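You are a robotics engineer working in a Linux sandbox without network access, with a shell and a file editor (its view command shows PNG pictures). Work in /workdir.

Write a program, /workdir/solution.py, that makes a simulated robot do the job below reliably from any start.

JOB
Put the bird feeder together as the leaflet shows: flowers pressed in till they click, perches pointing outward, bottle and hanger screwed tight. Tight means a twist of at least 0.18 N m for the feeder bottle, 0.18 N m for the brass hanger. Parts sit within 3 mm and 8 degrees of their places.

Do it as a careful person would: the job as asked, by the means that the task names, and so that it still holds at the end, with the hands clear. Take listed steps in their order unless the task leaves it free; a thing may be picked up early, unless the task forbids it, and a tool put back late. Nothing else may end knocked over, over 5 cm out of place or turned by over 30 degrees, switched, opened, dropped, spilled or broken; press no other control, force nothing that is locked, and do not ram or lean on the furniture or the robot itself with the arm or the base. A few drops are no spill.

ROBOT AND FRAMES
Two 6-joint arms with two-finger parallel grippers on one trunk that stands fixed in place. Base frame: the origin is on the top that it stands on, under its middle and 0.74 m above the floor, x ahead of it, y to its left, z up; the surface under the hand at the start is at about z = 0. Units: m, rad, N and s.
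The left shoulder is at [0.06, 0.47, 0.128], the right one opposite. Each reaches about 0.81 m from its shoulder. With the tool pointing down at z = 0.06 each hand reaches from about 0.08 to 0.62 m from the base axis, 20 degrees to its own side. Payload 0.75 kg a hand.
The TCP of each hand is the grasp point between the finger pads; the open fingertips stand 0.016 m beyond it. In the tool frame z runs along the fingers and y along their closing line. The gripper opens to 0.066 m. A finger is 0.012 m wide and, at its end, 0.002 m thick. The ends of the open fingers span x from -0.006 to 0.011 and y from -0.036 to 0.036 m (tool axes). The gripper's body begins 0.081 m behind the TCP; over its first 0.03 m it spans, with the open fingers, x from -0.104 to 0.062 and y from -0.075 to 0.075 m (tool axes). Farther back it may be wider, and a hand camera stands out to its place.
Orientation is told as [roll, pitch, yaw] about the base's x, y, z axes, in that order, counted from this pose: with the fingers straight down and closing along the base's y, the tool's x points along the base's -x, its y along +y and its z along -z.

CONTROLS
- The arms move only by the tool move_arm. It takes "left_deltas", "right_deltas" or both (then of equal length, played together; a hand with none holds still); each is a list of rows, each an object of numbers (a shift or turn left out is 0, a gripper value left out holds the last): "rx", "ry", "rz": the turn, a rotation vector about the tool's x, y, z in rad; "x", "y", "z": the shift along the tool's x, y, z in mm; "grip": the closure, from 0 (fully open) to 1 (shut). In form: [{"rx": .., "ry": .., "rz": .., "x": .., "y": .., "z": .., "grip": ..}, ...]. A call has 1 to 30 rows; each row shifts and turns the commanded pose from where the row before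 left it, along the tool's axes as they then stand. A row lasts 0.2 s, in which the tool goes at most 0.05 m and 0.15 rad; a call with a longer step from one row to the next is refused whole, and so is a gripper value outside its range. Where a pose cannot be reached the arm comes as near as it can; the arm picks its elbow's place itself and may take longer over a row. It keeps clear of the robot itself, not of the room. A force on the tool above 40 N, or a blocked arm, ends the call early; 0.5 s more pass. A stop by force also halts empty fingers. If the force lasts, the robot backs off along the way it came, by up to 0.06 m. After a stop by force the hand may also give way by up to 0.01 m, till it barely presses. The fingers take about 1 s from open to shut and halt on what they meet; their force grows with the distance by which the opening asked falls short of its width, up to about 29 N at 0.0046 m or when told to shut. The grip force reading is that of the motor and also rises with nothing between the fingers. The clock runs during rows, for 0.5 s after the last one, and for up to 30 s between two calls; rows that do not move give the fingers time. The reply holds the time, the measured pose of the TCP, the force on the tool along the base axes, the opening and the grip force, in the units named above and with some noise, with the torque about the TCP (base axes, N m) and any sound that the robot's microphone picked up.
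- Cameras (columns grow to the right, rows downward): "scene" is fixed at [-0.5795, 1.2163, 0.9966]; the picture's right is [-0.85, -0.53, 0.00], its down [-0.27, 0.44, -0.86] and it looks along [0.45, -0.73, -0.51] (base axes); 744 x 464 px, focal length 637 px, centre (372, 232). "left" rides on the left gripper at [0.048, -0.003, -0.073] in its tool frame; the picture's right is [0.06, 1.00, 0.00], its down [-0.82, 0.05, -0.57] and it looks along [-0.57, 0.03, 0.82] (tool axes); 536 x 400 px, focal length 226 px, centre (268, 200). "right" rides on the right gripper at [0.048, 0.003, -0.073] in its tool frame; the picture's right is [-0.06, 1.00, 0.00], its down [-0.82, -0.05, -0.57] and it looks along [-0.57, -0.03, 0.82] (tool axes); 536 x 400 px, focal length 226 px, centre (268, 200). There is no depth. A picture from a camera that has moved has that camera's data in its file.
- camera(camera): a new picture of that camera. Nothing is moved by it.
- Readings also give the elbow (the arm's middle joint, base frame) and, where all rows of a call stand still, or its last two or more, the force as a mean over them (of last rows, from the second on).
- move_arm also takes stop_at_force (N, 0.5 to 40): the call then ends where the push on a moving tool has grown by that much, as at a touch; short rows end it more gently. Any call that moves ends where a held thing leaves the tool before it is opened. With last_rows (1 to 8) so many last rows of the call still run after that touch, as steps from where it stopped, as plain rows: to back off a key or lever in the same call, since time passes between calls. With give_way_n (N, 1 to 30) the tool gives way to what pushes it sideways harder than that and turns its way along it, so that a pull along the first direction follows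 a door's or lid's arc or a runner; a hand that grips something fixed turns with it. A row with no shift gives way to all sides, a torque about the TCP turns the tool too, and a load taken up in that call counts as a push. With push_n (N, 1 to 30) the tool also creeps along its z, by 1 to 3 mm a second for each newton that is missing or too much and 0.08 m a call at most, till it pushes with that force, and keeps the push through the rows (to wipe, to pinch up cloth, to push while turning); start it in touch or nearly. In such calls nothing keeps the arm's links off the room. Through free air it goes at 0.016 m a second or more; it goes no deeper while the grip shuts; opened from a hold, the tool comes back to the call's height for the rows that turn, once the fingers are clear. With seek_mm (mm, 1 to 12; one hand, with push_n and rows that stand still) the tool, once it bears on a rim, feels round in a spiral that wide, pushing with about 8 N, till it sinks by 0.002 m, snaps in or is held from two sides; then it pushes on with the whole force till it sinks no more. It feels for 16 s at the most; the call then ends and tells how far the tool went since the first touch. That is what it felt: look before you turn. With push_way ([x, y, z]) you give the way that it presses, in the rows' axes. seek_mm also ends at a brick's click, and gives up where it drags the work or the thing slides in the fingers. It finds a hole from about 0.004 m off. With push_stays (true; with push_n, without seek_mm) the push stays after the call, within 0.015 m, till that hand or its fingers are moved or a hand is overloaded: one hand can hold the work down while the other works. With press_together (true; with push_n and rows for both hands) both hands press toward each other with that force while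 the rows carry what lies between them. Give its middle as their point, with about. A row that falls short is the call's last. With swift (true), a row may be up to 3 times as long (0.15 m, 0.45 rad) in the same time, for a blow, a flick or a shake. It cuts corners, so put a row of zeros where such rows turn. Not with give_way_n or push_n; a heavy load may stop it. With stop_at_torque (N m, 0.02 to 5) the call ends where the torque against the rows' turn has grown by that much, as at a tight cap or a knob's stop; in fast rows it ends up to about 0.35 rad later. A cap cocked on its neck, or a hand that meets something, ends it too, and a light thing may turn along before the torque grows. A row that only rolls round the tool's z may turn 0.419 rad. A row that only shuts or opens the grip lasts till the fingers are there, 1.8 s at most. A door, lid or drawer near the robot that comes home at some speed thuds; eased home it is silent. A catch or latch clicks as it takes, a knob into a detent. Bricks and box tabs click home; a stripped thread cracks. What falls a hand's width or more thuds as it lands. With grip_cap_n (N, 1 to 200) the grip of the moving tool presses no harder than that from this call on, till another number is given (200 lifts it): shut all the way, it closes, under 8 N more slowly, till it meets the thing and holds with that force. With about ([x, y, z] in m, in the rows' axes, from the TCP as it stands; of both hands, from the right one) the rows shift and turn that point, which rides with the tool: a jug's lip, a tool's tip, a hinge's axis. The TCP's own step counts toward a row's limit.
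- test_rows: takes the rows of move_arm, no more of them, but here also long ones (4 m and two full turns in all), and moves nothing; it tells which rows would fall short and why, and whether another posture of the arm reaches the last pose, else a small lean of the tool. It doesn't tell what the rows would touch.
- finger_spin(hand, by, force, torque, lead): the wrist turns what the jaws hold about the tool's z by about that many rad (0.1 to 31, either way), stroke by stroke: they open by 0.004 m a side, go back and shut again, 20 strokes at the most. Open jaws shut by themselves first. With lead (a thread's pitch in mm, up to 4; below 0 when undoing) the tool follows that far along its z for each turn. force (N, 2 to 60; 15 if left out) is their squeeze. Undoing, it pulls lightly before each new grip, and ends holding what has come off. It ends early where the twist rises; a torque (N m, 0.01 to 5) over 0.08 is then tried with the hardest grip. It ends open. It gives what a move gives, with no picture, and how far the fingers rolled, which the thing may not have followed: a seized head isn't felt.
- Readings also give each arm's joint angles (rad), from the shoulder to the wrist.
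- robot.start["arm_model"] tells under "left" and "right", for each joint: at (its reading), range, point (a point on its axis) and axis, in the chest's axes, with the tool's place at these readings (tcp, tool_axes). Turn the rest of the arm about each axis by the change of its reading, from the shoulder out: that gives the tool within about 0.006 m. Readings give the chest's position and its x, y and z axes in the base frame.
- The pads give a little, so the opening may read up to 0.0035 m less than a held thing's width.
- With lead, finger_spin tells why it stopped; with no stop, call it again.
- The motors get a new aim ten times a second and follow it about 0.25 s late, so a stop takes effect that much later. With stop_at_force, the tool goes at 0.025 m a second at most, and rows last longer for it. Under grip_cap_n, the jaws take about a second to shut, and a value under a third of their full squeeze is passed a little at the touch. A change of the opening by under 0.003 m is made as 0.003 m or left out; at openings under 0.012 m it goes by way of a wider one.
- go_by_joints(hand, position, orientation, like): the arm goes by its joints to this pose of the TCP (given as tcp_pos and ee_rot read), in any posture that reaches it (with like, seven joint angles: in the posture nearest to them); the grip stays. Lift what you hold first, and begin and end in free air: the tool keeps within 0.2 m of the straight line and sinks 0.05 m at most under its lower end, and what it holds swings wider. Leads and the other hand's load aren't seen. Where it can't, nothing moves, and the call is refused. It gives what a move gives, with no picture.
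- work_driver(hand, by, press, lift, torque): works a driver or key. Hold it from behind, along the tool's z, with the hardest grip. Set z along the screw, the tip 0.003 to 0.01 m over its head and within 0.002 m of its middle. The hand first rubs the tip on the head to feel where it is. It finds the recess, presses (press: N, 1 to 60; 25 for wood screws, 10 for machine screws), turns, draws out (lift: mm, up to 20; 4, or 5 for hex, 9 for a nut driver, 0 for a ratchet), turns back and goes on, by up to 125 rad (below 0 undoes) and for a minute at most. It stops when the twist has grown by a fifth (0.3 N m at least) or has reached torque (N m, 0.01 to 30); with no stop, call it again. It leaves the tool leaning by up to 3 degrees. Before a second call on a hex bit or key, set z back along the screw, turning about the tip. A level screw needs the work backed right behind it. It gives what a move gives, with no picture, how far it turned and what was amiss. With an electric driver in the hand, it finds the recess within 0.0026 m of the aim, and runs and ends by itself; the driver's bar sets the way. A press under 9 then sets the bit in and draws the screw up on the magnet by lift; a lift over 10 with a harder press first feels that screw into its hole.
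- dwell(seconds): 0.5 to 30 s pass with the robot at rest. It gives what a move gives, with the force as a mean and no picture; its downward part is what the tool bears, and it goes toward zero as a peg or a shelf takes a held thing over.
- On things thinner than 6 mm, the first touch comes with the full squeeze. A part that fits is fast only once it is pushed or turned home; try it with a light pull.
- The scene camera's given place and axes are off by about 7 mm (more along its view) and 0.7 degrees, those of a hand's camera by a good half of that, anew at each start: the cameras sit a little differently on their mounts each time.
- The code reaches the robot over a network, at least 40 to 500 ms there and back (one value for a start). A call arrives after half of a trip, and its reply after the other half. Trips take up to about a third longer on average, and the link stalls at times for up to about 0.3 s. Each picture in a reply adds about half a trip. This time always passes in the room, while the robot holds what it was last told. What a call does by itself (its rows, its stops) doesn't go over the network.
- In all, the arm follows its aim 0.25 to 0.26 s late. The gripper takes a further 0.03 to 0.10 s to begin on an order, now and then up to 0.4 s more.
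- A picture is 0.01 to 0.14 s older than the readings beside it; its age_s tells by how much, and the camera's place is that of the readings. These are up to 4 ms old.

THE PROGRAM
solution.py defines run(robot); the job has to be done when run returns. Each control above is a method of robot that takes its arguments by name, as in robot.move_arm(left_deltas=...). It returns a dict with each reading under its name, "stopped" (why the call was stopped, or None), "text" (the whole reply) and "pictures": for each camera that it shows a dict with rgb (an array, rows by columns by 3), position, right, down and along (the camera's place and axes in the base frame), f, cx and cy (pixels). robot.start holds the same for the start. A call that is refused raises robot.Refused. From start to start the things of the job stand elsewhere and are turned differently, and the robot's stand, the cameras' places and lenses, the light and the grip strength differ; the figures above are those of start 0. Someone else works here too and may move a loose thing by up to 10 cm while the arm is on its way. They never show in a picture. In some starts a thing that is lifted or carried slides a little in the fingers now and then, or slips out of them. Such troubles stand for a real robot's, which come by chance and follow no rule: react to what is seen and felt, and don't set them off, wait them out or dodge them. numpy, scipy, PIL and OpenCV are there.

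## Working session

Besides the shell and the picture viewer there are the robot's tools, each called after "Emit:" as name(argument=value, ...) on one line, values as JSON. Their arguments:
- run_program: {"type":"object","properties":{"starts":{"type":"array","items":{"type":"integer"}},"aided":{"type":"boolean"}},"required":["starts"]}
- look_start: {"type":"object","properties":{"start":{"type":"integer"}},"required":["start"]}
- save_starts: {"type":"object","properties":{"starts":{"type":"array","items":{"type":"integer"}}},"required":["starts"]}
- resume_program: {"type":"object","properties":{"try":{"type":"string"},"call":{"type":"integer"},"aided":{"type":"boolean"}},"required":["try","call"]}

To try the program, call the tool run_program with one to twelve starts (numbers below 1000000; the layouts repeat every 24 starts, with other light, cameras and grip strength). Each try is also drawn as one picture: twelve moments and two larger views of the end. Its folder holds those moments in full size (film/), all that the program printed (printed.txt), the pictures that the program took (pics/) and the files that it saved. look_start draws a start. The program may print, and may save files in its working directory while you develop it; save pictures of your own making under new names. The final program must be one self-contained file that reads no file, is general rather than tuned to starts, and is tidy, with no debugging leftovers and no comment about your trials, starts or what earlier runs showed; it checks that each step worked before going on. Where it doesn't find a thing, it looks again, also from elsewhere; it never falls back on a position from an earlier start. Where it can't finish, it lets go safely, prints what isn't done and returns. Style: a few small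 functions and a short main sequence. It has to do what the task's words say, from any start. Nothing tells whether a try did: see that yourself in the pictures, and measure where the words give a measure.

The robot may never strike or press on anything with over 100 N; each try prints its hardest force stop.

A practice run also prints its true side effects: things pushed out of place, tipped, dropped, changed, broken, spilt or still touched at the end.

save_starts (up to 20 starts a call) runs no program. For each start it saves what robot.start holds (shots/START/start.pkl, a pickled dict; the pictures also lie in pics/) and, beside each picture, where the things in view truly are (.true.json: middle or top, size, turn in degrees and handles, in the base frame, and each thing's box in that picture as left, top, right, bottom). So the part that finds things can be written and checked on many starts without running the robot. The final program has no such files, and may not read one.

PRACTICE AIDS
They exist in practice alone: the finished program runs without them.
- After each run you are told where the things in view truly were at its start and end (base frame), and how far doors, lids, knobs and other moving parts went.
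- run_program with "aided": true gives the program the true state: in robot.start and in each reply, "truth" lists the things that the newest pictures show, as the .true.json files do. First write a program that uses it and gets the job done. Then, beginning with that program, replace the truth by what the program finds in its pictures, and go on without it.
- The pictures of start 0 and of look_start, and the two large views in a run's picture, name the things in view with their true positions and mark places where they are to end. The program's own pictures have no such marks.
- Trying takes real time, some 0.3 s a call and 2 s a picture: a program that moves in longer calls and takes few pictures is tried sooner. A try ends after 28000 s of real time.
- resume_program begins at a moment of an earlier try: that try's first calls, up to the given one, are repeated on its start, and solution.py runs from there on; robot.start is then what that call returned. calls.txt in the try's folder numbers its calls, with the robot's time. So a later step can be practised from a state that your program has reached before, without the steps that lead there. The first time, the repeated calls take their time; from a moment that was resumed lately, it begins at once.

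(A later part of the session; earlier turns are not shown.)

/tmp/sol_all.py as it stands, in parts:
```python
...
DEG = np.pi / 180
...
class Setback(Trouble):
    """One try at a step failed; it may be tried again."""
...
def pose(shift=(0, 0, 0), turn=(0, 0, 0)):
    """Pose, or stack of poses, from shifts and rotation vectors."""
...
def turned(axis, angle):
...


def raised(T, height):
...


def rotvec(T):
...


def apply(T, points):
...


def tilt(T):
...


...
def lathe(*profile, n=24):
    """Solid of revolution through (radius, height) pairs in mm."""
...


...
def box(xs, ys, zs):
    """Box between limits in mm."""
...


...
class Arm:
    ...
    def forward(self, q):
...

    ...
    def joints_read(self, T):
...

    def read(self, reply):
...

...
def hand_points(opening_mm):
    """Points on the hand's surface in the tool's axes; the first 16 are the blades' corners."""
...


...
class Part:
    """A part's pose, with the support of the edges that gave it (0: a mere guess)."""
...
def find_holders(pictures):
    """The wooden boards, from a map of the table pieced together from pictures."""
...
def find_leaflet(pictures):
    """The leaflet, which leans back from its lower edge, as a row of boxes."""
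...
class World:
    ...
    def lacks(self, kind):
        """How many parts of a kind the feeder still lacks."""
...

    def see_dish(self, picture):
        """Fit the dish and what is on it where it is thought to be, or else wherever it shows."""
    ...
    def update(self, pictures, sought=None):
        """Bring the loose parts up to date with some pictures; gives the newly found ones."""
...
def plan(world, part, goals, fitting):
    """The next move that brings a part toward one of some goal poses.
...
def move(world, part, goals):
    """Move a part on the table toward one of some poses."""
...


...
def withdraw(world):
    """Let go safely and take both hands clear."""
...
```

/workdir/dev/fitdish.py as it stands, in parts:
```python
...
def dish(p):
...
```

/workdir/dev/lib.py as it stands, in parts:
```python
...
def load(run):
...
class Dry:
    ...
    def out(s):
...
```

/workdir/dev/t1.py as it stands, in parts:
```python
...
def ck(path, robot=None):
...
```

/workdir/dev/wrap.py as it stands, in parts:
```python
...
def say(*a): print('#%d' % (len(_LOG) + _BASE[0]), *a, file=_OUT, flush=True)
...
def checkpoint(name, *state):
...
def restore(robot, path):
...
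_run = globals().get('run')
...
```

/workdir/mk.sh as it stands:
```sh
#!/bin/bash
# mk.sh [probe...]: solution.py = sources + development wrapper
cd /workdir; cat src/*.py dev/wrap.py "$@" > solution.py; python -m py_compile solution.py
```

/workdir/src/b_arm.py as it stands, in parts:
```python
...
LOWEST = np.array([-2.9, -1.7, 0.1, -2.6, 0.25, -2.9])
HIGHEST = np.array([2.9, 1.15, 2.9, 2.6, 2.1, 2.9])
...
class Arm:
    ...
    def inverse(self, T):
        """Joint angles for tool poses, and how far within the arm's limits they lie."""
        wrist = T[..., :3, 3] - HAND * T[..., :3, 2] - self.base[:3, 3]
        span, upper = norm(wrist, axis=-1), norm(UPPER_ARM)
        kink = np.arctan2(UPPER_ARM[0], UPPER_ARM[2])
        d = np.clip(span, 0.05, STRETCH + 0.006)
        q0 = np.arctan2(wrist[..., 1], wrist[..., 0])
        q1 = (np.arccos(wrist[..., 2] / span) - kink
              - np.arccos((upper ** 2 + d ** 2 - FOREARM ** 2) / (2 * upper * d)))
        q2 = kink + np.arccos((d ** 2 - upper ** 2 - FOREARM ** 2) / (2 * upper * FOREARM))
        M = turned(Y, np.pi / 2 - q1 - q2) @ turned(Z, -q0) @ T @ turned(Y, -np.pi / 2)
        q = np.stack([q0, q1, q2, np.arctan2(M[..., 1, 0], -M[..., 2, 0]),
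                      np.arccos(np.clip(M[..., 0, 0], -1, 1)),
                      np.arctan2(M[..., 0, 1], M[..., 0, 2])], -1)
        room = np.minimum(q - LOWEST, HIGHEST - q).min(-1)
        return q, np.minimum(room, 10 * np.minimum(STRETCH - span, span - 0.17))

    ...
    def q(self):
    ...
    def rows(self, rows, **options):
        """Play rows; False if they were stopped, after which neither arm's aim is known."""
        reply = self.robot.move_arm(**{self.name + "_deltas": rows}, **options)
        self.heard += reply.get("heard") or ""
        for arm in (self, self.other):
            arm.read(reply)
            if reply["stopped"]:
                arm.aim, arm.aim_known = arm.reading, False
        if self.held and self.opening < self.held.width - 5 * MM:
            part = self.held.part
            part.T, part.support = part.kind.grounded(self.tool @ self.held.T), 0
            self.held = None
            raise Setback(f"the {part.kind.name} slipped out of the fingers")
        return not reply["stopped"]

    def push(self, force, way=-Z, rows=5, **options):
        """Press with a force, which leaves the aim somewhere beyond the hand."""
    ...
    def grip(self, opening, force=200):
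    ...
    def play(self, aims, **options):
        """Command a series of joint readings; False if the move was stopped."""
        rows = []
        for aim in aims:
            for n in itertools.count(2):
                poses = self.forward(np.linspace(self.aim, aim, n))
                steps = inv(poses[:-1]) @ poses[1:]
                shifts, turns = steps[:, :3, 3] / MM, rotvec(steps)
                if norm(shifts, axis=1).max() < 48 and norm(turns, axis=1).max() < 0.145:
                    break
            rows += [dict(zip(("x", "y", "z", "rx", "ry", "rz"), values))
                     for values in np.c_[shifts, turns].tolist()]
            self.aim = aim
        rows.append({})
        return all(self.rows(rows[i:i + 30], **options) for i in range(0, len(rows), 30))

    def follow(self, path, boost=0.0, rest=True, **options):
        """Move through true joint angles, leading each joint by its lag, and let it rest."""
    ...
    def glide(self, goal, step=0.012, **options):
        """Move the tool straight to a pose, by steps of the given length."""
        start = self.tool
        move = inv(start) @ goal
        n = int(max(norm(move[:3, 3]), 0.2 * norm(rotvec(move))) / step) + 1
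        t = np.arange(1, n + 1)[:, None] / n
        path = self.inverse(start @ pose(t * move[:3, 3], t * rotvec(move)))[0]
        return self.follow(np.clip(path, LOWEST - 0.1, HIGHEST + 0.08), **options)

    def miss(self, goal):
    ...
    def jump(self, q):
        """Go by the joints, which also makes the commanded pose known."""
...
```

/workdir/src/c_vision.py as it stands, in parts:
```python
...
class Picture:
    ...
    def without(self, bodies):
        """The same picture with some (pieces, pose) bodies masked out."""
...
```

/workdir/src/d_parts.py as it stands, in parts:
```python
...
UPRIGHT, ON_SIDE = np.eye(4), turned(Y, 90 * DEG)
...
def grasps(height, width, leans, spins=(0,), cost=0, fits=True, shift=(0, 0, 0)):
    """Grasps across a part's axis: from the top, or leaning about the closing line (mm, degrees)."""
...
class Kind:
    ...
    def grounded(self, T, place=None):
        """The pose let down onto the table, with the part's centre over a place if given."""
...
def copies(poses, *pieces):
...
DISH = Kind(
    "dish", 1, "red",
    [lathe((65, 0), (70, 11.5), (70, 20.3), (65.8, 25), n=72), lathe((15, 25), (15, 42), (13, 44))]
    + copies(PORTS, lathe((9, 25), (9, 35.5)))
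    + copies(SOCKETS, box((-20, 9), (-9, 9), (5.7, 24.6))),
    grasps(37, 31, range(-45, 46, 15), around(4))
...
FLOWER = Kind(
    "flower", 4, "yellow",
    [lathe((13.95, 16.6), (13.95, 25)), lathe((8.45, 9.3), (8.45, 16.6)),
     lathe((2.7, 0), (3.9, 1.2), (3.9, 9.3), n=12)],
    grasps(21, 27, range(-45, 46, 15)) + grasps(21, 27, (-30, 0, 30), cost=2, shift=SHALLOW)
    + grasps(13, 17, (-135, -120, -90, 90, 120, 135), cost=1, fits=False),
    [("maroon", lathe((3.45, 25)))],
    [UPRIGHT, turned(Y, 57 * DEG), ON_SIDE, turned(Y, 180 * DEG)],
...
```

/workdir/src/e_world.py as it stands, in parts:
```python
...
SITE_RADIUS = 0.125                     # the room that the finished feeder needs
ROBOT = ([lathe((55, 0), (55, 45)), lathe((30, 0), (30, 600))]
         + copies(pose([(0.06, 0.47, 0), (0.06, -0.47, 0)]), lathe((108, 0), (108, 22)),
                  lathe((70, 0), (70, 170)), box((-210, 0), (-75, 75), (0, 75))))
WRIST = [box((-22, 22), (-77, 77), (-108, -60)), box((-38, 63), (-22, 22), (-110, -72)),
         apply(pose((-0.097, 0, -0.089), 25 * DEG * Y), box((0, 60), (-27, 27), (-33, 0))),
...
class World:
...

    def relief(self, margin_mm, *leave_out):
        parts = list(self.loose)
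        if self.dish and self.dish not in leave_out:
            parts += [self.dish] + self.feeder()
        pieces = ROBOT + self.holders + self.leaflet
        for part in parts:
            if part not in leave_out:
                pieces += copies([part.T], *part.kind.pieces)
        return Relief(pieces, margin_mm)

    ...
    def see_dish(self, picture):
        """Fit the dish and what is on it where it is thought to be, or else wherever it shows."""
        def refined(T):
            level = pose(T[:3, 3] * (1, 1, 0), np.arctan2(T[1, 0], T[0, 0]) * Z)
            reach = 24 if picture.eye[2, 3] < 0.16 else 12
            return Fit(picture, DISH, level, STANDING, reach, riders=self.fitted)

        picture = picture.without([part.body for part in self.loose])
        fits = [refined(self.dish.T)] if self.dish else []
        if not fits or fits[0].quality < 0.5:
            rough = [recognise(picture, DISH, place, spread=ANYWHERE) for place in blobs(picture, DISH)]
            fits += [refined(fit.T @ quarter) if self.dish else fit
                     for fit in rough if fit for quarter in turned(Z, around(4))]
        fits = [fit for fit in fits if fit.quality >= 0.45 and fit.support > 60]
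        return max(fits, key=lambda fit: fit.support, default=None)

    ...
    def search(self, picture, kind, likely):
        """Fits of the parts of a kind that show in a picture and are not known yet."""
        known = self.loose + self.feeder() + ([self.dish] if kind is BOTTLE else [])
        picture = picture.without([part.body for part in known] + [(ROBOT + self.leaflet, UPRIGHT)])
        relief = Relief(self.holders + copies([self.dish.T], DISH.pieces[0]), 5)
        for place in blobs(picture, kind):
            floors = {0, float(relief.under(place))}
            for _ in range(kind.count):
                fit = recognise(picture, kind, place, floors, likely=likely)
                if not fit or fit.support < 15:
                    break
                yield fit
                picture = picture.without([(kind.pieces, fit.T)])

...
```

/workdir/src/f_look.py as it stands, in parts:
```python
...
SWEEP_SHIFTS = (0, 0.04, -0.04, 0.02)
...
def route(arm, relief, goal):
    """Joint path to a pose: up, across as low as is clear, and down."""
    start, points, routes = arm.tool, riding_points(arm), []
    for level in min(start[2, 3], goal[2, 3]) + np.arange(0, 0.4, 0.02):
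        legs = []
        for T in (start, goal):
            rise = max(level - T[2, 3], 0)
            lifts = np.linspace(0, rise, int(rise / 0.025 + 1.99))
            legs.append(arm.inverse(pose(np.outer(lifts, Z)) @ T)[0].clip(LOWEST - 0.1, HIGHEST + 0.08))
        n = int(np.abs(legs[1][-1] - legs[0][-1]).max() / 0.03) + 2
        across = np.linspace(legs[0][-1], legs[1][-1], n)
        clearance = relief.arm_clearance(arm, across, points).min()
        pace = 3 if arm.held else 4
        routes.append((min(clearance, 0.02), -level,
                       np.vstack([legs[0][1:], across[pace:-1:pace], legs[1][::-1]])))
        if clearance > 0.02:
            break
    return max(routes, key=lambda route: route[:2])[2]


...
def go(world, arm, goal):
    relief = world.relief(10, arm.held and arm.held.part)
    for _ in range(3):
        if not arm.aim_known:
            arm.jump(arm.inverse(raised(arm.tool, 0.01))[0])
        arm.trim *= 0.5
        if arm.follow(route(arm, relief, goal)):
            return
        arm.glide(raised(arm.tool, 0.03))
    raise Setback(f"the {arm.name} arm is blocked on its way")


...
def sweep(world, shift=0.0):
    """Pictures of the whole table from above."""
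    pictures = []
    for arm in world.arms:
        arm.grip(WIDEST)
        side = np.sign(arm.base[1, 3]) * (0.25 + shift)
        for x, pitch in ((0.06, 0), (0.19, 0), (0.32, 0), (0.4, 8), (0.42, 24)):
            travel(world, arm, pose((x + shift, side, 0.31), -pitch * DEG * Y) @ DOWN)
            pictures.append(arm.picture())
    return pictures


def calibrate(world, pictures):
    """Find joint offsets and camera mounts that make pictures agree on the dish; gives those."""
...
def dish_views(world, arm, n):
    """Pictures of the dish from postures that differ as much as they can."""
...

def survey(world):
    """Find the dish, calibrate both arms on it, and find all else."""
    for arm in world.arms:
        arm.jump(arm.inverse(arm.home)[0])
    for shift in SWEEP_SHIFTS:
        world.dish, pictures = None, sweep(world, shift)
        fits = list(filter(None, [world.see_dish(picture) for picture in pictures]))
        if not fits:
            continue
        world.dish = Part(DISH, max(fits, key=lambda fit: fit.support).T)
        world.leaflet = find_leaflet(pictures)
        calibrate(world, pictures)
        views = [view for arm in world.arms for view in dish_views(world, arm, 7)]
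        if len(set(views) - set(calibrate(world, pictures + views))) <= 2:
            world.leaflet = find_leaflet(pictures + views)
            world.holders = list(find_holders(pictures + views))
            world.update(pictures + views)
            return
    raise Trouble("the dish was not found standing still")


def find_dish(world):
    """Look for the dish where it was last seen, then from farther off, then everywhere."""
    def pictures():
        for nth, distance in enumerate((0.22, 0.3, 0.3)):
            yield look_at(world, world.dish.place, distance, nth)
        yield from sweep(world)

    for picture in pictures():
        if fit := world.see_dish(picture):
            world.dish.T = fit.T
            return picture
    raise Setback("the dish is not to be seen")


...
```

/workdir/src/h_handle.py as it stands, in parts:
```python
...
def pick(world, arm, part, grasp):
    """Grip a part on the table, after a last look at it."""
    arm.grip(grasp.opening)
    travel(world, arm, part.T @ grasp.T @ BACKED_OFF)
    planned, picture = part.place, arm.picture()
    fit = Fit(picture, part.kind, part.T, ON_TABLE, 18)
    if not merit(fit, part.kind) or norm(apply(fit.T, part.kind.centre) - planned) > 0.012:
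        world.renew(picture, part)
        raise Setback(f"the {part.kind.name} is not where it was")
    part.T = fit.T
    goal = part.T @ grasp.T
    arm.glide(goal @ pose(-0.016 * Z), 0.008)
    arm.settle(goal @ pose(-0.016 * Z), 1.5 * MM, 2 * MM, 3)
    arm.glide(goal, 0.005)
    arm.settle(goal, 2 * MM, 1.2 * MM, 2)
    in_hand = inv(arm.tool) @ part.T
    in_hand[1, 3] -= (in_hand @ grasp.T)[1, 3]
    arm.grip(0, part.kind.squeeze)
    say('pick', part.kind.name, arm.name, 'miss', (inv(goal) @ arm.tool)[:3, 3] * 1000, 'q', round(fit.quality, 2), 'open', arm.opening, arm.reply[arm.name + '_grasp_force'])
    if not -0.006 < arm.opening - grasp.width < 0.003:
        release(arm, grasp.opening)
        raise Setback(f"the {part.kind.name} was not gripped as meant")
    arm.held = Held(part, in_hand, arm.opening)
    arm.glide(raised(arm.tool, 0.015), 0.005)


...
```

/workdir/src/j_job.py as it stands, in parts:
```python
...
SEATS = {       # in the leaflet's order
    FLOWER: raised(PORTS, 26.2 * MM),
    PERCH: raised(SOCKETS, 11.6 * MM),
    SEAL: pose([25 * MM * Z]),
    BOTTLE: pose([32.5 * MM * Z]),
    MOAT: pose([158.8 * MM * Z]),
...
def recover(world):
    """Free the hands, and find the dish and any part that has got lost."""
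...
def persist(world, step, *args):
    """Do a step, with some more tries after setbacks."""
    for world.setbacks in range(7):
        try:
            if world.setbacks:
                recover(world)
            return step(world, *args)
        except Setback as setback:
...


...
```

```bash
cd /workdir && sed -n '/CHECKPOINT flower0/,$p' runs/018_start4/out.txt | cut -c1-260 | head -50; sed -n '1,/CHECKPOINT bottle0/p' runs/018_start2/out.txt | cut -c1-220
```

```text
#78 CHECKPOINT flower0 78
#81 plan flower [471.6  237.44  12.84] 0 left tilts 15 15 2 [256.03  32.45  25.95]
#87 pick flower left miss [0.84 0.11 1.37] q 0.61 open 0.0262 32.8
#90 held flower [ 0.37 -0.54 -0.04] [0.02 0.07 0.33] q 0.59 52 53 open 0.0262
#90 dish [1.14 0.72 0.14] [0.22 0.32 0.22] 0.79 293
#99 lined [ 0.86 -0.84  1.19]
#100 lower 0.004 [ 1.44 -0.96  7.5 ] [-0.4, 2.5, 1.0]
#101    TEXT move_arm the left tool went since the first touch: [-0.0001, 0.0008, -0.0083]
#101    TEXT move_arm heard: snap
#101 STOP move_arm stopped in row 5 (left hand): it sank and bears again, or is held from two sides; the commanded pose is now the measured one
#104 in place flower [0.02 0.02 0.63] [-0.01  0.03  0.07] 0.61 54 colour 0.93 dish 0.83
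#104 CHECKPOINT flower1 104
#108 plan flower [477.63 147.67  13.03] 0 left tilts 15 15 1 [274.61 -38.01  26.22]
#116 pick flower left miss [ 0.02  0.04 -0.6 ] q 0.59 open 0.0262 33.1
#119 held flower [-0.   -0.45  0.07] [-0.    0.08 -0.51] q 0.56 50 54 open 0.0262
#119 dish [-0.25 -0.46 -0.19] [-0.39 -0.23  0.1 ] 0.79 337
#123 lined [-0.27 -0.47  0.87]
#124 lower 0.004 [-1.09 -0.5   6.69] [-2.3, 3.5, 1.8]
#125    TEXT move_arm the left tool went since the first touch: [0.0013, 0.0017, -0.0085]
#125    TEXT move_arm heard: snap
#125 STOP move_arm stopped in row 5 (left hand): it sank and bears again, or is held from two sides; the commanded pose is now the measured one
#128 in place flower [-0.16 -0.07  0.94] [ 0.05 -0.14  0.15] 0.61 53 colour 0.94 dish 0.81
#128 CHECKPOINT flower2 128
#132 plan flower [438.24 193.67  12.97] 180 left tilts 45 50 None [438.77 179.22  12.53]
#138 pick flower left miss [-1.38 -0.25  0.05] q 0.53 open 0.0262 32.6
#140 SETBACK the flower was not gripped as meant
#148 plan flower [438.89 192.44  13.05] 180 left tilts 45 50 None [438.77 179.22  12.53]
#154 pick flower left miss [-0.07 -0.01 -1.55] q 0.49 open 0.0262 33.0
#156 SETBACK the flower was not gripped as meant
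#165 plan flower [439.08 194.07  13.04] 180 left tilts 45 50 None [438.77 179.22  12.53]
#173 pick flower left miss [-0.38  0.83 -0.91] q 0.49 open 0.0262 32.8
#175 SETBACK the flower was not gripped as meant
#182 plan flower [438.82 193.69  12.66] 180 left tilts 45 50 None [438.77 179.22  12.53]
#193 pick flower left miss [ 0.7   2.29 -1.43] q 0.53 open 0.0262 32.6
#195 SETBACK the flower was not gripped as meant
#202 plan flower [441.55 194.47  12.72] 180 left tilts 45 50 None [451.23 200.78  12.53]
#212 pick flower left miss [-0.46  0.74 -0.05] q 0.52 open 0.0262 32.7
#214 SETBACK the flower was not gripped as meant
#241 plan flower [442.97 194.93  12.26] 180 left tilts 45 50 None [451.23 200.78  12.53]
#247 pick flower left miss [-1.64 -0.83  0.02] q 0.53 open 0.0262 33.0
#249 SETBACK the flower was not gripped as meant
#254 plan flower [441.64 191.94  12.75] 180 left tilts 45 50 None [438.77 179.22  12.53]
#261 pick flower left miss [-0.03 -0.8  -0.64] q 0.54 open 0.0262 32.8
#263 SETBACK the flower was not gripped as meant
#263 TROUBLE there were too many setbacks
#57 site [230. -10.   0.] []
#59 move dish [220.42   2.97  21.5 ] right -> [230. -10.   0.]
#66 pick dish right miss [ 0.96 -0.25  0.32] q 0.82 open 0.0312 32.8
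#70 held dish [0.54 0.11 0.16] [ 0.3  -0.28 -0.03] q 0.7 313 313 open 0.0312
#72 put [-0.36 -0.09 -0.36] [9.3, 16.9, 7.0]
#74 site [230. -10.   0.] []
#77 CHECKPOINT flower0 77
#80 plan flower [428.77 231.83  12.87] 0 left tilts 15 15 3 [255.66  32.92  25.51]
#87 pick flower left miss [-0.88 -0.97 -0.88] q 0.61 open 0.0263 33.0
#90 held flower [ 0.27 -0.33 -0.78] [-0.01 -0.02 -0.17] q 0.53 45 47 open 0.0263
#90 dish [-0.09  0.34  0.3 ] [-0.23  0.36 -0.01] 0.83 268
#92 lined [-0.49 -0.39  0.95]
#93 lower 0.004 [-0.1  -0.03  5.93] [2.4, -3.6, 1.2]
#94    TEXT move_arm the left tool went since the first touch: [0.0006, -0.0002, -0.005]
#94    TEXT move_arm heard: snap
#94 STOP move_arm stopped in row 5 (left hand): it sank and bears again, or is held from two sides; the commanded pose is now the measured one
#97 in place flower [-0.02  0.05  0.9 ] [-0.05  0.02 -0.07] 0.62 52 colour 0.9 dish 0.81
#97 CHECKPOINT flower1 97
#101 plan flower [374.45  -6.63  12.68] 0 right tilts 15 15 2 [274.02 -36.08  26.  ]
#109 pick flower right miss [0.98 0.3  0.92] q 0.6 open 0.0265 33.2
#113 held flower [ 1.11 -0.04 -0.41] [0.17 4.45 0.16] q 0.64 43 52 open 0.0265
#113 dish [0.32 0.14 0.25] [ 0.11 -0.08  0.09] 0.78 299
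#119 lined [-0.34  0.01  0.34]
#120 lower 0.004 [-0.6  -0.18  4.9 ] [4.6, 10.7, 3.8]
#121    TEXT move_arm the right tool went since the first touch: [0.0008, 0.0029, -0.0048]
#121    TEXT move_arm heard: snap
#121 STOP move_arm stopped in row 5 (right hand): it sank and bears again, or is held from two sides; the commanded pose is now the measured one
#124 in place flower [0.13 0.14 0.29] [0.02 0.51 0.03] 0.62 52 colour 0.85 dish 0.75
#124 CHECKPOINT flower2 124
#128 plan flower [371.36  42.45  12.81] 0 left tilts 15 15 0 [187.84  14.99  25.47]
#137 pick flower left miss [-0.18  0.78  0.02] q 0.62 open 0.0265 33.4
#141 held flower [ 0.08 -0.22 -1.  ] [-0.03  0.01 -0.44] q 0.54 46 49 open 0.0263
#141 dish [ 0.07 -0.22  0.36] [-0.26 -0.05 -0.13] 0.86 244
#142 lined [-0.09  0.24 -0.79]
#143 lower 0.004 [ 0.34 -0.19  6.4 ] [-1.1, 0.8, 0.0]
#144    TEXT move_arm the left tool went since the first touch: [0.0001, -0.0005, -0.0043]
#144    TEXT move_arm heard: snap
#144 STOP move_arm stopped in row 5 (left hand): it sank and bears again, or is held from two sides; the commanded pose is now the measured one
#147 in place flower [-0.   -0.05  0.54] [0.03 0.05 0.55] 0.63 54 colour 0.88 dish 0.8
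#147 CHECKPOINT flower3 147
#185 plan flower [240.52 401.22  12.82] 0 left tilts 15 15 0 [207.48 -53.29  25.78]
#192 pick flower left miss [-1.16  0.05 -1.4 ] q 0.6 open 0.0263 32.7
#196 held flower [-0.17 -0.32  1.37] [0.01 0.1  0.21] q 0.62 53 55 open 0.0263
#196 dish [ 0.07 -0.2   0.06] [-0.12 -0.09  0.03] 0.78 236
#198 lined [0.07 0.22 0.12]
#199 lower 0.004 [-0.3   0.    7.57] [-2.4, 6.8, 0.3]
#200    TEXT move_arm the left tool went since the first touch: [0.0004, 0.0002, -0.0099]
#200    TEXT move_arm heard: snap
#200 STOP move_arm stopped in row 5 (left hand): it sank and bears again, or is held from two sides; the commanded pose is now the measured one
#203 in place flower [-0.13  0.08  0.74] [-0.05 -0.12 -0.15] 0.63 52 colour 0.9 dish 0.78
#203 CHECKPOINT perch0 203
#208 plan perch [ 116.03 -168.05    7.08] 25 right tilts 25 0 0 [160.61  25.42  11.02]
#214 pick perch right miss [-0.73  0.51 -0.82] q 0.86 open 0.0148 32.8
#218 held perch [ 0.12 -0.    0.05] [-0.04 -0.14 -0.02] q 0.68 60 61 open 0.0148
#218 dish [-0.17  0.65  0.3 ] [-0.15  0.22  0.06] 0.69 155
#220 lined [-0.09 -0.33 -1.45]
#221 lower 0.006999999999999999 [0.57 0.56 6.29] [-2.0, -9.6, -4.2]
#223 held perch [ 0.05 -0.01  0.06] [-0.04  0.04  0.09] q 0.63 54 54 open 0.0148
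#223 over [ 2.6  -3.76 -1.86] [-1.41 -0.45 -0.32] None
#226 in place perch [-0.32 -0.26  0.96] [-0.3   0.43  2.85] 0.44 55 colour 0.48 dish 0.53
#226 CHECKPOINT perch1 226
#230 plan perch [ 296.94 -397.92    7.82] 25 right tilts 25 0 1 [299.22 -53.53  12.01]
#237 pick perch right miss [-0.55  0.92 -1.42] q 0.81 open 0.0148 33.5
#240 held perch [0.02 0.06 1.05] [-0.02 -0.28 -0.33] q 0.8 71 80 open 0.0148
#240 dish [ 0.37 -0.68  0.22] [-0.01 -0.21 -0.56] 0.65 149
#241 lined [ 0.01  0.2  -1.33]
#242 lower 0.006999999999999999 [0.58 0.36 8.59] [3.3, 6.3, 3.0]
#244 held perch [ 0.3   0.16 -0.22] [ 0.04 -0.2   0.34] q 0.67 59 62 open 0.0148
#244 over [ 0.5   0.35 -1.16] [ 1.28 -1.14 -4.31] 0.52
#247 in place perch [-0.17  0.36  0.65] [ 0.39  0.03 -4.08] 0.73 92 colour 0.69 dish 0.5
#247 CHECKPOINT perch2 247
#251 plan perch [500.6   19.75   7.98] 26 left tilts 26 1 1 [265.08  57.3   11.08]
#259 pick perch left miss [ 1.22  0.95 -0.24] q 0.7 open 0.0148 33.0
#262 held perch [ 0.13 -0.21 -0.78] [ 0.03 -0.22 -0.3 ] q 0.68 64 64 open 0.0148
#262 dish [-1.06  0.55 -0.1 ] [-0.49  0.11  0.67] 0.71 160
#267 lined [-0.58  0.15  0.56]
#268 lower 0.006999999999999999 [-1.28 -1.27 11.08] [2.0, -4.2, 5.4]
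#270 held perch [ 0.14 -0.11 -0.16] [-0.01 -0.13 -0.04] q 0.7 64 65 open 0.0148
#270 over [-1.34 -1.49 10.81] [-0.55 -0.08  1.05] 0.65
#271    TEXT move_arm the left tool went since the first touch: [-0.003, 0.0006, -0.0111]
#271 STOP move_arm stopped in row 5 (left hand): it sank and bears again, or is held from two sides; the commanded pose is now the measured one
#272 held perch [ 0.06  0.12 -0.19] [-0.03 -0.1   0.67] q 0.68 63 63 open 0.0148
#272 over [-0.63 -0.94  0.12] [-1.35 -0.19  0.51] 0.61
#275 in place perch [ 0.04 -0.18 -0.15] [ 0.21 -0.48  0.83] 0.73 88 colour 0.71 dish 0.71
#275 CHECKPOINT perch3 275
#280 plan perch [ 525.05 -153.98    7.63] 25 right tilts 25 0 0 [189.1  -86.82  12.02]
#286 pick perch right miss [-0.86 -0.54 -0.29] q 0.71 open 0.0148 33.1
#289 held perch [ 0.5  -0.04 -0.14] [-0.11 -0.07 -0.46] q 0.84 168 167 open 0.0148
#289 dish [ 0.99 -0.34 -0.29] [-0.19  0.08 -0.2 ] 0.56 140
#293 lined [-0.73 -0.03 -0.17]
#294 lower 0.006999999999999999 [-0.46 -0.14  7.14] [2.2, 7.3, 2.8]
#296 held perch [ 0.02 -0.02 -0.24] [-0.06 -0.11  0.13] q 0.82 166 168 open 0.0148
#296 over [-2.46 -0.67 -1.8 ] [-0.17  0.94 -0.14] None
#299 in place perch [-0.38 -0.06 -1.07] [-0.72  0.82 -0.49] 0.79 141 colour 0.84 dish 0.58
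#299 CHECKPOINT seal0 299
#304 plan seal [ 91.27 258.13   6.  ] 0 left tilts 0 0 0 [226.59 -13.1   24.62]
#311 pick seal left miss [-1.43 -1.87 -0.6 ] q 0.8 open 0.0476 7.2
#314 held seal [ 0.16 -0.26  0.13] [-0.03  0.24  0.48] q 0.81 199 201 open 0.0473
#314 dish [-0.11 -0.05  0.11] [-0.38  0.08  0.25] 0.54 290
#315 lined [ 0.04 -0.24 -0.75]
#316 lower 0.013 [-0.28 -0.38 12.68] [-3.8, 9.7, -3.3]
#318 held seal [ 0.02 -0.05  0.31] [ 0.05 -0.15  3.5 ] q 0.53 132 126 open 0.0473
#318 over [ 0.15 -0.88  6.13] [-1.16 -0.45 -3.79] 0.55
#319    TEXT move_arm the left tool went since the first touch: [-0.0001, -0.0004, -0.0038]
#319 STOP move_arm stopped in row 5 (left hand): it sank and bears again, or is held from two sides; the commanded pose is now the measured one
#320 held seal [-0.17 -0.11 -3.24] [-0.13 -0.25  1.56] q 0.5 125 125 open 0.0473
#320 over [ 0.15 -1.04  0.08] [-0.91 -0.65 -5.4 ] 0.55
#323 in place seal [ 0.13 -0.8   0.77] [-0.03 -1.29  0.56] 0.52 109 colour 0.69 dish 0.46
#323 CHECKPOINT bottle0 323
```

```bash
cd /workdir/dev && cat > t12.py <<'EOF'
from t7 import *
st,L=load('018_start1')
for j in st['arm_model']['right']['joints'] if 'joints' in st['arm_model']['right'] else st['arm_model']['right']: print(j)
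_,(w,)=ck('018_start1/ck_flower3.pkl'); a=w.arms[1]; print(a.offset,a.trim,a.aim,a.aim_known)
T=a.forward(a.aim)
for i in range(187,200):
    n,k,d=L[i]
    if n=='move_arm' and 'right_deltas' in k:
        qs=[]
        for r in k['right_deltas']:
            T=T@pose(np.array([r.get(x,0) for x in 'xyz'])/1000,[r.get('r'+x,0) for x in 'xyz']); qs.append(a.joints_read(T))
        print(i+1,n,len(qs),{x:y for x,y in k.items() if 'deltas' not in x}); print(np.array(qs)[:: 1 if i+1==196 else 10]); print('  read',d['right_joint angles'])
    else: print(i+1,n,k if n!='move_arm' else 'left')
print(L[195][2]['text'])
print([k for k in L[195][2]])
EOF
python t12.py
```

```text
at
range
point
axis
slides
tcp
tool_axes
[ 0.013  0.     0.001  0.007 -0.047  0.008] [-0.    -0.    -0.    -0.     0.001  0.   ] [-0.016 -0.37   1.703 -0.01   1.85  -0.011] False
188 move_arm 2 {'grip_cap_n': 200}
[[-0.016 -0.37   1.703 -0.01   1.85  -0.011]]
  read [-0.016, -0.368, 0.0, 1.702, -0.009, 1.85, -0.01]
189 go_by_joints {'hand': 'left', 'position': [0.27289416413276235, -0.009000156234842072, 0.14447750780366936], 'orientation': [0.03331323846866363, 0.3961617388982277, 2.5372562732941586], 'like': [1.228207463470342, 0.3624503903196613, 0.0, 1.405263774551413, -0.2320099321946985, 1.039742838615711, -2.440318217779401]}
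190 move_arm left
191 move_arm left
192 go_by_joints {'hand': 'right', 'position': [0.2912807809248963, -0.4757001649486372, 0.31472560971209107], 'orientation': [-0.009031966576157766, 0.030645371275724198, -0.008216050391766434], 'like': [-0.016618834526696154, -0.3612709822834815, 0.0, 1.6457013902048059, -0.00977597164100039, 1.8877165257390833, -0.011445888282327097]}
193 move_arm 20 {}
[[ 0.105 -0.309  1.699  0.008  1.803  0.039]
 [ 0.988  0.171  1.639  0.11   1.527  0.379]]
  read [1.335, 0.344, 0.0, 1.604, 0.134, 1.461, 0.518]
194 camera {'camera': 'right'}
195 move_arm 2 {'grip_cap_n': 200}
[[1.339 0.345 1.617 0.146 1.425 0.512]]
  read [1.335, 0.344, 0.0, 1.602, 0.134, 1.463, 0.518]
196 move_arm 30 {}
[[ 1.338  0.291  1.572  0.141  1.499  0.527]
 [ 1.337  0.267  1.524  0.14   1.571  0.537]
 [ 1.336  0.248  1.469  0.145  1.644  0.547]
 [ 1.336  0.235  1.407  0.147  1.719  0.558]
 [ 1.335  0.228  1.336  0.149  1.796  0.569]
 [ 1.335  0.264  1.253  0.151  1.876  0.581]
 [ 1.334  0.271  1.162  0.155  1.96   0.594]
 [ 1.334  0.288  1.055  0.161  2.048  0.609]
 [ 1.333  0.316  0.93   0.169  2.145  0.627]
 [ 1.332  0.361  0.773  0.183  2.163  0.651]
 [ 1.332  0.406  0.65   0.2    2.141  0.673]
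 [ 1.332  0.434  0.563  0.214  2.102  0.69 ]
 [ 1.331  0.366  0.574  0.222  2.101  0.699]
 [ 1.33   0.338  0.577  0.23   2.1    0.708]
 [ 1.33   0.312  0.58   0.238  2.099  0.717]
 [ 1.33   0.287  0.583  0.246  2.098  0.726]
 [ 1.351  0.326  0.578  0.202  2.099  0.607]
 [ 1.368  0.328  0.577  0.165  2.098  0.493]
 [ 1.386  0.329  0.577  0.128  2.098  0.38 ]
 [ 1.403  0.331  0.576  0.091  2.098  0.266]
 [ 1.42   0.333  0.575  0.053  2.098  0.152]
 [ 1.438  0.334  0.574  0.016  2.098  0.039]
 [ 1.455  0.336  0.573 -0.021  2.099 -0.075]
 [ 1.464  0.337  0.573 -0.04   2.099 -0.132]
 [ 1.461  0.362  0.57  -0.032  2.1   -0.124]
 [ 1.462  0.388  0.567 -0.03   2.101 -0.122]
 [ 1.462  0.417  0.563 -0.029  2.103 -0.12 ]
 [ 1.463  0.446  0.559 -0.028  2.105 -0.118]
 [ 1.463  0.382  0.681 -0.023  2.146 -0.114]
 [ 1.463  0.327  0.858 -0.02   2.168 -0.11 ]]
  read [1.332, 0.358, 0.0, 0.787, 0.166, 2.19, 0.641]
197 move_arm 13 {}
[[ 1.464  0.293  0.994 -0.019  2.12  -0.107]
 [ 1.47   0.406  1.603 -0.021  1.433 -0.092]]
  read [1.328, 0.386, 0.0, 1.592, 0.178, 1.431, 0.501]
198 camera {'camera': 'right'}
199 move_arm 28 {}
[[ 1.448  0.39   1.597  0.013  1.431 -0.002]
 [ 1.373  0.415  1.612  0.126  1.407  0.312]
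 [ 1.442  0.404  1.641  0.021  1.379  0.021]]
  read [1.344, 0.387, 0.0, 1.66, 0.18, 1.353, 0.508]
200 move_arm 4 {}
[[ 1.456  0.464  1.576 -0.007  1.455 -0.099]]
  read [1.311, 0.426, 0.0, 1.614, 0.225, 1.417, 0.482]
t: 527.7
left_tcp_pos: [0.3082, 0.468, 0.3019]
left_ee_rot: [0.038, -0.04, -0.094]
left_ft_force: [1.5, 0.5, 1.5]
left_torque: [0.05, -0.05, -0.04]
left_opening: 0.0382
left_grasp_force: 0.0
left_joint angles: [0.037, -0.365, 0.0, 1.695, -0.037, 1.772, -0.065]
left_elbow: [0.0089, 0.472, 0.4301]
right_tcp_pos: [0.1272, -0.08, 0.3179]
right_ee_rot: [0.011, 0.239, 0.775]
right_ft_force: [-4.8, -24.2, -18.1]
right_torque: [0.34, -0.19, -0.06]
right_opening: 0.0389
right_grasp_force: 0.0
right_joint angles: [1.332, 0.358, 0.0, 0.787, 0.166, 2.19, 0.641]
right_elbow: [0.0981, -0.3141, 0.388]
right hand out of reach, approached as far as the arm can: row 10 (row 10: joint 5 at its end (1 is at the shoulder); short by 0.011 m and 0.017 rad)
right joints allow a turn about the tool's z of: [2.269, -3.665]
chest position: [-0.0001, -0.0001, 0.1281]
chest axes: [[1.0, 0.0, 0.0], [0.0, 1.0, 0.0], [0.0, 0.0, 1.0]]
['stopped', 'text', 't', 'left_tcp_pos', 'left_ee_rot', 'left_ft_force', 'left_torque', 'left_opening', 'left_grasp_force', 'left_joint angles', 'left_elbow', 'right_tcp_pos', 'right_ee_rot', 'right_ft_force', 'right_torque', 'right_opening', 'right_grasp_force', 'right_joint angles', 'right_elbow', 'right hand out of reach, approached as far as the arm can', "right joints allow a turn about the tool's z of", 'chest position', 'chest axes', 'truth', 'pictures']
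```

```bash
cd /workdir/dev && python - <<'EOF'
from lib import *
st,L=load('018_start2')
for h in ('left','right'): print(st['arm_model'][h]['range'])
import re
txt=open('/workdir/runs/018_start2/out.txt').read()
for m in re.finditer(r'CHECKPOINT (\w+) (\d+)',txt): print(m[1],m[2],L[int(m[2])-1][2]['t'])
keys=set()
for r in sorted(glob.glob('/workdir/runs/01[4-8]*')):
    if not os.path.exists(r+'/rec.pkl'): continue
    try: s,l=pickle.load(open(r+'/rec.pkl','rb'))
    except Exception: continue
    for n,k,d in l:
        if isinstance(d,dict):
            for x in d:
                if x not in keys: keys.add(x); print(n,'|',x,'|',str(d[x])[:110] if x not in('pictures','text','truth') else '')
        else: print(d[:200])
t=0; from collections import Counter; c=Counter(); nn=Counter()
for n,k,d in L[:323]:
    key=n+(':grip' if 'grip_cap_n' in k else ':push' if 'push_n' in k else ':short' if n=='move_arm' and len(k.get('left_deltas') or k.get('right_deltas'))<7 else '')
    c[key]+=d['t']-t; nn[key]+=1; t=d['t']
print([(k,nn[k],round(v)) for k,v in c.items()])
EOF
```

```text
[[-3.05433, 3.05433], [-1.81514, 1.22173], [0.0, 0.0], [0.03491, 3.10669], [-3.05433, 3.05433], [-1.8326, 2.19911], [-3.05433, 3.05433]]
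[[-3.05433, 3.05433], [-1.81514, 1.22173], [0.0, 0.0], [0.03491, 3.10669], [-3.05433, 3.05433], [-1.8326, 2.19911], [-3.05433, 3.05433]]Traceback (most recent call last):
  File "<stdin>", line 6, in <module>
KeyError: 't'
```

```bash
cd /workdir/dev && python - <<'EOF'
from lib import *
st,L=load('018_start2')
import re
txt=open('/workdir/runs/018_start2/out.txt').read()
for m in re.finditer(r'CHECKPOINT (\w+) (\d+)',txt): print(m[1],m[2],L[int(m[2])-2][2].get('t'))
keys=set()
for r in sorted(glob.glob('/workdir/runs/01[4-8]*')):
    if not os.path.exists(r+'/rec.pkl'): continue
    try: s,l=pickle.load(open(r+'/rec.pkl','rb'))
    except Exception: continue
    for n,k,d in l:
        if isinstance(d,dict):
            for x in d:
                if x not in keys: keys.add(x); print(n,'|',x,'|',str(d[x])[:110] if x not in('pictures','text','truth') else '')
        else: print(d[:200])
t=0; from collections import Counter; c=Counter(); nn=Counter()
for n,k,d in L[:323]:
    key=n+(':grip' if 'grip_cap_n' in k else ':push' if 'push_n' in k else ':short' if n=='move_arm' and len(k.get('left_deltas') or k.get('right_deltas'))<7 else '')
    nn[key]+=1
    if 't' in d: c[key]+=d['t']-t; t=d['t']
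print([(k,nn[k],round(c[k])) for k in nn])
EOF
```

```text
flower0 77 228.1
flower1 97 274.3
flower2 124 338.7
flower3 147 397.4
perch0 203 526.8
perch1 226 578.5
perch2 247 625.2
perch3 275 686.0
seal0 299 738.2
bottle0 323 793.8
go_by_joints | stopped | None
go_by_joints | text | 
go_by_joints | t | 1.8
go_by_joints | left_tcp_pos | [0.3009, 0.4693, 0.3005]
go_by_joints | left_ee_rot | [-0.002, 0.002, -0.003]
go_by_joints | left_ft_force | [12.3, -1.9, 6.1]
go_by_joints | left_torque | [-0.09, -0.33, 0.01]
go_by_joints | left_opening | 0.0661
go_by_joints | left_grasp_force | 0.0
go_by_joints | left_joint angles | [0.002, -0.361, 0.0, 1.695, 0.002, 1.81, -0.003]
go_by_joints | left_elbow | [0.01, 0.4702, 0.43]
go_by_joints | right_tcp_pos | [0.3502, -0.2289, 0.2204]
go_by_joints | right_ee_rot | [-0.007, 0.009, 0.002]
go_by_joints | right_ft_force | [-1.2, -1.5, -1.3]
go_by_joints | right_torque | [0.18, -0.15, 0.0]
go_by_joints | right_opening | 0.0661
go_by_joints | right_grasp_force | 0.0
go_by_joints | right_joint angles | [0.693, 0.068, 0.0, 1.515, 0.0, 1.573, 0.689]
go_by_joints | right_elbow | [0.121, -0.419, 0.423]
go_by_joints | chest position | [0.0001, 0.0001, 0.1279]
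go_by_joints | chest axes | [[1.0, 0.0001, 0.0], [-0.0001, 1.0, 0.0], [0.0, 0.0, 1.0]]
go_by_joints | truth | 
go_by_joints | pictures | 
move_arm | left joints allow a turn about the tool's z of | [4.538, -1.396]
camera | taken | 
move_arm | right joints allow a turn about the tool's z of | [1.396, -4.538]
move_arm | left_mean force | [2.02, -0.13, 2.17]
move_arm | right_mean force | [-0.71, -1.78, -1.77]
move_arm | the left tool went since the first touch | [-0.0036, 0.0013, -0.006]
move_arm | heard | snap
move_arm | stopped in row 5 (left hand) | it sank and bears again, or is held from two sides; the commanded pose is now the measured one
move_arm | the right tool went since the first touch | [-0.0004, -0.0029, -0.0117]
move_arm | stopped in row 5 (right hand) | it sank and bears again, or is held from two sides; the commanded pose is now the measured one
finger_spin | fingers rolled | 4.189
finger_spin | strokes | 2
move_arm | right_still pressing with | 14
move_arm | stopped in row 14 (left hand) | the torque grew by the amount asked; the commanded pose is now the measured one
move_arm | stops so far | 1, the hardest at 51 N
move_arm | stopped in row 7 (left hand) | the torque grew by the amount asked; the commanded pose is now the measured one
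move_arm | stopped in row 12 (right hand) | the force on the tool passed its limit at 40 N (the readings are from after the stop) (hand on the other arm);
refused: it found no way there; nothing moved
move_arm | left_still pressing with | 13
move_arm | stopped in row 4 (right hand) | the force on the tool passed its limit at 40 N (the readings are from after the stop); the commanded pose is n
move_arm | stopped in row 13 (right hand) | the torque grew by the amount asked; the commanded pose is now the measured one
move_arm | right hand out of reach, approached as far as the arm can | row 10 (row 10: joint 5 at its end (1 is at the shoulder); short by 0.011 m and 0.017 rad)
[('go_by_joints', 15, 23), ('move_arm', 120, 517), ('camera', 85, 0), ('move_arm:short', 55, 110), ('move_arm:grip', 37, 90), ('move_arm:push', 11, 53)]
```

```bash
cd /workdir && cat > dev/ed.py <<'EOF'
def sub(f,a,b):
    f='/workdir/src/'+f; s=open(f).read(); assert s.count(a)==1,(f,a,s.count(a)); open(f,'w').write(s.replace(a,b))
EOF
cd dev && python - <<'EOF'
from ed import sub
sub('e_world.py','fits[0].quality < 0.5:','fits[0].quality < 0.35:')
sub('e_world.py','fit.quality >= 0.45 and fit.support > 60]','fit.quality > 0.3 and fit.support > 60]')
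sub('b_arm.py','''        room = np.minimum(q - LOWEST, HIGHEST - q).min(-1)
''','''        room = np.minimum(q - self.offset - LOWEST, HIGHEST + self.offset - q).min(-1)
''')
sub('b_arm.py','''        """Play rows; False if they were stopped, after which neither arm's aim is known."""''',
'''        """Play rows; False if they ended early, after which neither arm's aim is known."""''')
sub('b_arm.py','''        for arm in (self, self.other):
            arm.read(reply)
            if reply["stopped"]:
''','''        ended = reply["stopped"] or "out of reach" in reply["text"]
        for arm in (self, self.other):
            arm.read(reply)
            if ended:
''')
sub('b_arm.py','''        return not reply["stopped"]

    def push''','''        return not ended

    def push''')
sub('b_arm.py','''        for aim in aims:
''','''        for aim in np.clip(aims, LOWEST - 0.03, HIGHEST + 0.03):
''')
sub('b_arm.py','''        path = self.inverse(start @ pose(t * move[:3, 3], t * rotvec(move)))[0]
        return self.follow(np.clip(path, LOWEST - 0.1, HIGHEST + 0.08), **options)
''','''        return self.follow(self.inverse(start @ pose(t * move[:3, 3], t * rotvec(move)))[0], **options)
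''')
sub('f_look.py','''            legs.append(arm.inverse(pose(np.outer(lifts, Z)) @ T)[0].clip(LOWEST - 0.1, HIGHEST + 0.08))
''','''            q = arm.inverse(pose(np.outer(lifts, Z)) @ T)[0]
            legs.append(q.clip(LOWEST + arm.offset - 0.03, HIGHEST + arm.offset + 0.03))
''')
sub('f_look.py','''    relief = world.relief(10, arm.held and arm.held.part)
    for _ in range(3):
        if not arm.aim_known:
            arm.jump(arm.inverse(raised(arm.tool, 0.01))[0])
        arm.trim *= 0.5
        if arm.follow(route(arm, relief, goal)):
            return
        arm.glide(raised(arm.tool, 0.03))
''','''    relief = world.relief(10, arm.held and arm.held.part, post=False)
    for lift in (0.01, 0.03, 0.03):
        if not arm.aim_known:
            arm.jump(arm.inverse(raised(arm.tool, lift))[0])
        arm.trim *= 0.5
        if arm.follow(route(arm, relief, goal)) and arm.miss(goal) < 0.025:
            return
        arm.aim_known = False
''')
sub('e_world.py','''ROBOT = ([lathe((55, 0), (55, 45)), lathe((30, 0), (30, 600))]
         + copies(pose([(0.06, 0.47, 0), (0.06, -0.47, 0)]), lathe((108, 0), (108, 22)),
                  lathe((70, 0), (70, 170)), box((-210, 0), (-75, 75), (0, 75))))
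''','''POST = lathe((40, 0), (40, 600))
ROBOT = [lathe((55, 0), (55, 45))] + copies(
    pose([(0.06, 0.47, 0), (0.06, -0.47, 0)]), lathe((108, 0), (108, 22)),
    lathe((70, 0), (70, 170)), box((-210, 0), (-75, 75), (0, 75)))
''')
sub('e_world.py','''    def relief(self, margin_mm, *leave_out):
''','''    def relief(self, margin_mm, *leave_out, post=True):
''')
sub('e_world.py','''        pieces = ROBOT + self.holders + self.leaflet
''','''        pieces = ROBOT + [POST] * post + self.holders + self.leaflet
''')
sub('e_world.py','''        picture = picture.without([part.body for part in known] + [(ROBOT + self.leaflet, UPRIGHT)])
''','''        fixed = ROBOT + [POST] + self.leaflet
        picture = picture.without([part.body for part in known] + [(fixed, UPRIGHT)])
''')
sub('h_handle.py','''    arm.grip(0, part.kind.squeeze)
    say(''','''    if arm.miss(goal) < 0.007:
        arm.grip(0, part.kind.squeeze)
    say(''')
sub('d_parts.py','''    + grasps(13, 17, (-135, -120, -90, 90, 120, 135), cost=1, fits=False),
''','''    + grasps(21, 27, (-90, -65, 65, 90), cost=1, fits=False)
    + grasps(16, 27, (-135, -130, 130, 135), cost=1, fits=False),
''')
EOF
grep -n "ROBOT" ../src/*.py; cat plantest.py
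```

```text
../src/e_world.py:8:ROBOT = [lathe((55, 0), (55, 45))] + copies(
../src/e_world.py:201:        pieces = ROBOT + [POST] * post + self.holders + self.leaflet
../src/e_world.py:243:        fixed = ROBOT + [POST] + self.leaflet
../src/g_plan.py:90:    room = Relief(ROBOT + world.holders + world.leaflet, 0).room(sites)
import sys; sys.path.insert(0,'/workdir/dev')
from lib import *; from sol import *
import time
def show(w,p,goals,fit):
    t=time.process_time()
    try:
        a,g,T,i=plan(w,p,goals,fit); tool=p.T@g.T
        print(' ',p.kind.name,(p.place*1000).round()[:2],'t%.0f'%(tilt(p.T)/DEG),a.name,'tilt %.0f -> %.0f'%(180-tilt(tool)/DEG,180-tilt(T@g.T)/DEG),i,(T[:3,3]*1000).round(),'t%.0f'%(tilt(T)/DEG),'cpu %.1f'%(time.process_time()-t)); return T
    except Blocked as e: print(' ',e,(p.place*1000).round(),'t%.0f'%(tilt(p.T)/DEG),effort(w,p,p.T[None]).min(),effort(w,p,goals).min())
for s in map(int,sys.argv[1:]):
    if not os.path.exists(f'/tmp/loose{s}.pkl'):
        w,P=prepared(s); w.update(P); pickle.dump([(p.kind.name,p.T,p.support) for p in w.loose],open(f'/tmp/loose{s}.pkl','wb'))
    w,P=prepared(s); w.loose=[Part(getattr(S,n.upper()),T,su) for n,T,su in pickle.load(open(f'/tmp/loose{s}.pkl','rb'))]
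    w.site,way=choose_site(w); print('==',s,w.dish.place,w.site,[p.kind.name for p in way])
    for p in way: 
        T=show(w,p,put_downs(w,p,[p.T]),False)
        if T is not None: p.T=T
    T=show(w,w.dish,pose(w.site)@turned(Z,around(12)),True); w.dish.T=T
    for k in (FLOWER,PERCH,SEAL,BOTTLE,MOAT,HANGER):
        for p in [p for p in w.loose if p.kind is k]:
            for _ in range(4):
                T=show(w,p,w.dish.T@SEATS[k],True)
                if T is None or norm((T-w.dish.T)[:2,3])<.09: break
                p.T=T if k not in (HANGER,FLOWER) else k.grounded(UPRIGHT,apply(T,k.centre)) if k is FLOWER or tilt(T)<1 else T
            w.loose.remove(p)
        for T in SEATS[k][:k.count]: w.fitted.append((k,T))
```

```bash
cd /workdir/dev && python - <<'EOF'
from ed import sub
sub('f_look.py','''        if arm.follow(route(arm, relief, goal)) and arm.miss(goal) < 0.025:
''','''        path = route(arm, relief, goal)
        if arm.follow(path) and arm.miss(arm.forward(path[-1])) < 0.02:
''')
s=open('/workdir/src/f_look.py').read()
a=s.index('def survey(world):'); b=s.index('def find_dish(world):')
s=s[:a]+'''def survey(world):
    """Find the dish, calibrate both arms on it, and find all else."""
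    world.dish = None
    pictures = sweep(world, SWEEP_SHIFTS[world.setbacks % len(SWEEP_SHIFTS)])
    fits = list(filter(None, [world.see_dish(picture) for picture in pictures]))
    if not fits:
        raise Setback("the dish is not to be seen")
    world.dish = Part(DISH, max(fits, key=lambda fit: fit.support).T)
    world.leaflet = find_leaflet(pictures)
    calibrate(world, pictures)
    views = [view for arm in world.arms for view in dish_views(world, arm, 7)]
    if len(set(views) - set(calibrate(world, pictures + views))) > 2:
        raise Setback("the pictures do not agree on where the dish is")
    world.leaflet = find_leaflet(pictures + views)
    world.holders = list(find_holders(pictures + views))
    world.update(pictures + views)


'''+s[b:]
open('/workdir/src/f_look.py','w').write(s)
sub('j_job.py','''            if world.setbacks:
                recover(world)''','''            if world.setbacks and step is not survey:
                recover(world)''')
sub('j_job.py','''        survey(world)
''','''        for arm in world.arms:
            arm.jump(arm.inverse(arm.home)[0])
        persist(world, survey)
''')
EOF
python - <<'EOF'
from t7 import *
_,(w,)=ck('018_start4/ck_flower2.pkl')
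for p in w.loose: print(p.kind.name,p.place*1000,round(tilt(p.T)/DEG))
p=[p for p in w.loose if p.kind is FLOWER and tilt(p.T)>3][0]
def show(p):
    a,g,T,i=plan(w,p,w.dish.T@S.SEATS[FLOWER][[0,3]],True); tool=p.T@g.T
    print(round(tilt(p.T)/DEG),a.name,'tilt %.0f -> %.0f'%(180-tilt(tool)/DEG,180-tilt(T@g.T)/DEG),i,(T[:3,3]*1000).round(),'t%.0f'%(tilt(T)/DEG), 'lowest',apply(tool,hand_points(39))[:,2].min()*1000); return T
T=show(p)
for r in (57,90):
    for h in range(0,360,90):
        p.T=FLOWER.grounded(turned(Z,h*DEG)@turned(Y,r*DEG),apply(T,FLOWER.centre)); show(p)
EOF
```

```text
bottle [261.475 447.319  28.626] 90
moat [ 82.26  278.772  10.24 ] 0
seal [194.148 233.332   4.237] 1
flower [437.526 194.882  11.732] 180
flower [539.469 368.665  12.685] 180
hanger [ 206.359 -435.817    9.666] 108
perch [ 491.796 -186.516    7.581] 26
perch [ 346.893 -340.8     15.321] 90
perch [ 142.558 -279.137   22.35 ] 91
perch [ 446.553 -409.629    8.635] 26
180 left tilt 45 -> 50 None [439. 179.  13.] t85 lowest 1.4695484368647
57 left tilt 12 -> 45 1 [191.  15.  26.] t0 lowest 8.611368919129433
57 left tilt 27 -> 30 1 [191.  15.  26.] t0 lowest 7.518316802398634
57 left tilt 27 -> 30 1 [191.  15.  26.] t0 lowest 7.518316802398634
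57 left tilt 27 -> 30 1 [191.  15.  26.] t0 lowest 7.518316802398634
90 left tilt 0 -> 5 None [451. 201.  13.] t85 lowest 9.629676493862961
90 left tilt 45 -> 45 1 [191.  15.  26.] t0 lowest 6.675765969522868
90 left tilt 45 -> 45 1 [191.  15.  26.] t0 lowest 6.675765969522868
90 left tilt 47 -> 45 1 [191.  15.  26.] t0 lowest 1.361734924479687
```

```bash
cd /workdir && cat > dev/pr.py <<'EOF'
RESUME = open('/workdir/dev/resume.txt').read().strip()
def probe(robot):
    if robot.start['t'] < 1: return _run(robot)
    world, = restore(robot, RESUME)
    for arm in world.arms: arm.robot = robot
    try:
        for kind in SEATS:
            while world.lacks(kind):
                checkpoint(kind.name + str(kind.count - world.lacks(kind)), world)
                persist(world, mount, kind)
        print("The feeder is put together.")
    except (Trouble, robot.Refused) as trouble:
        say('TROUBLE', trouble)
    withdraw(world)
EOF
echo 018_start2/ck_bottle0.pkl > dev/resume.txt; ./mk.sh dev/pr.py; sed -n 320,326p runs/018_start2/calls.txt | cut -c1-150
```

```text
320 789.5 s camera
321 791.6 s move_arm
322 793.8 s move_arm
323 794.1 s camera
324 797.5 s move_arm
325 798.5 s go_by_joints
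326 802.3 s move_arm
```

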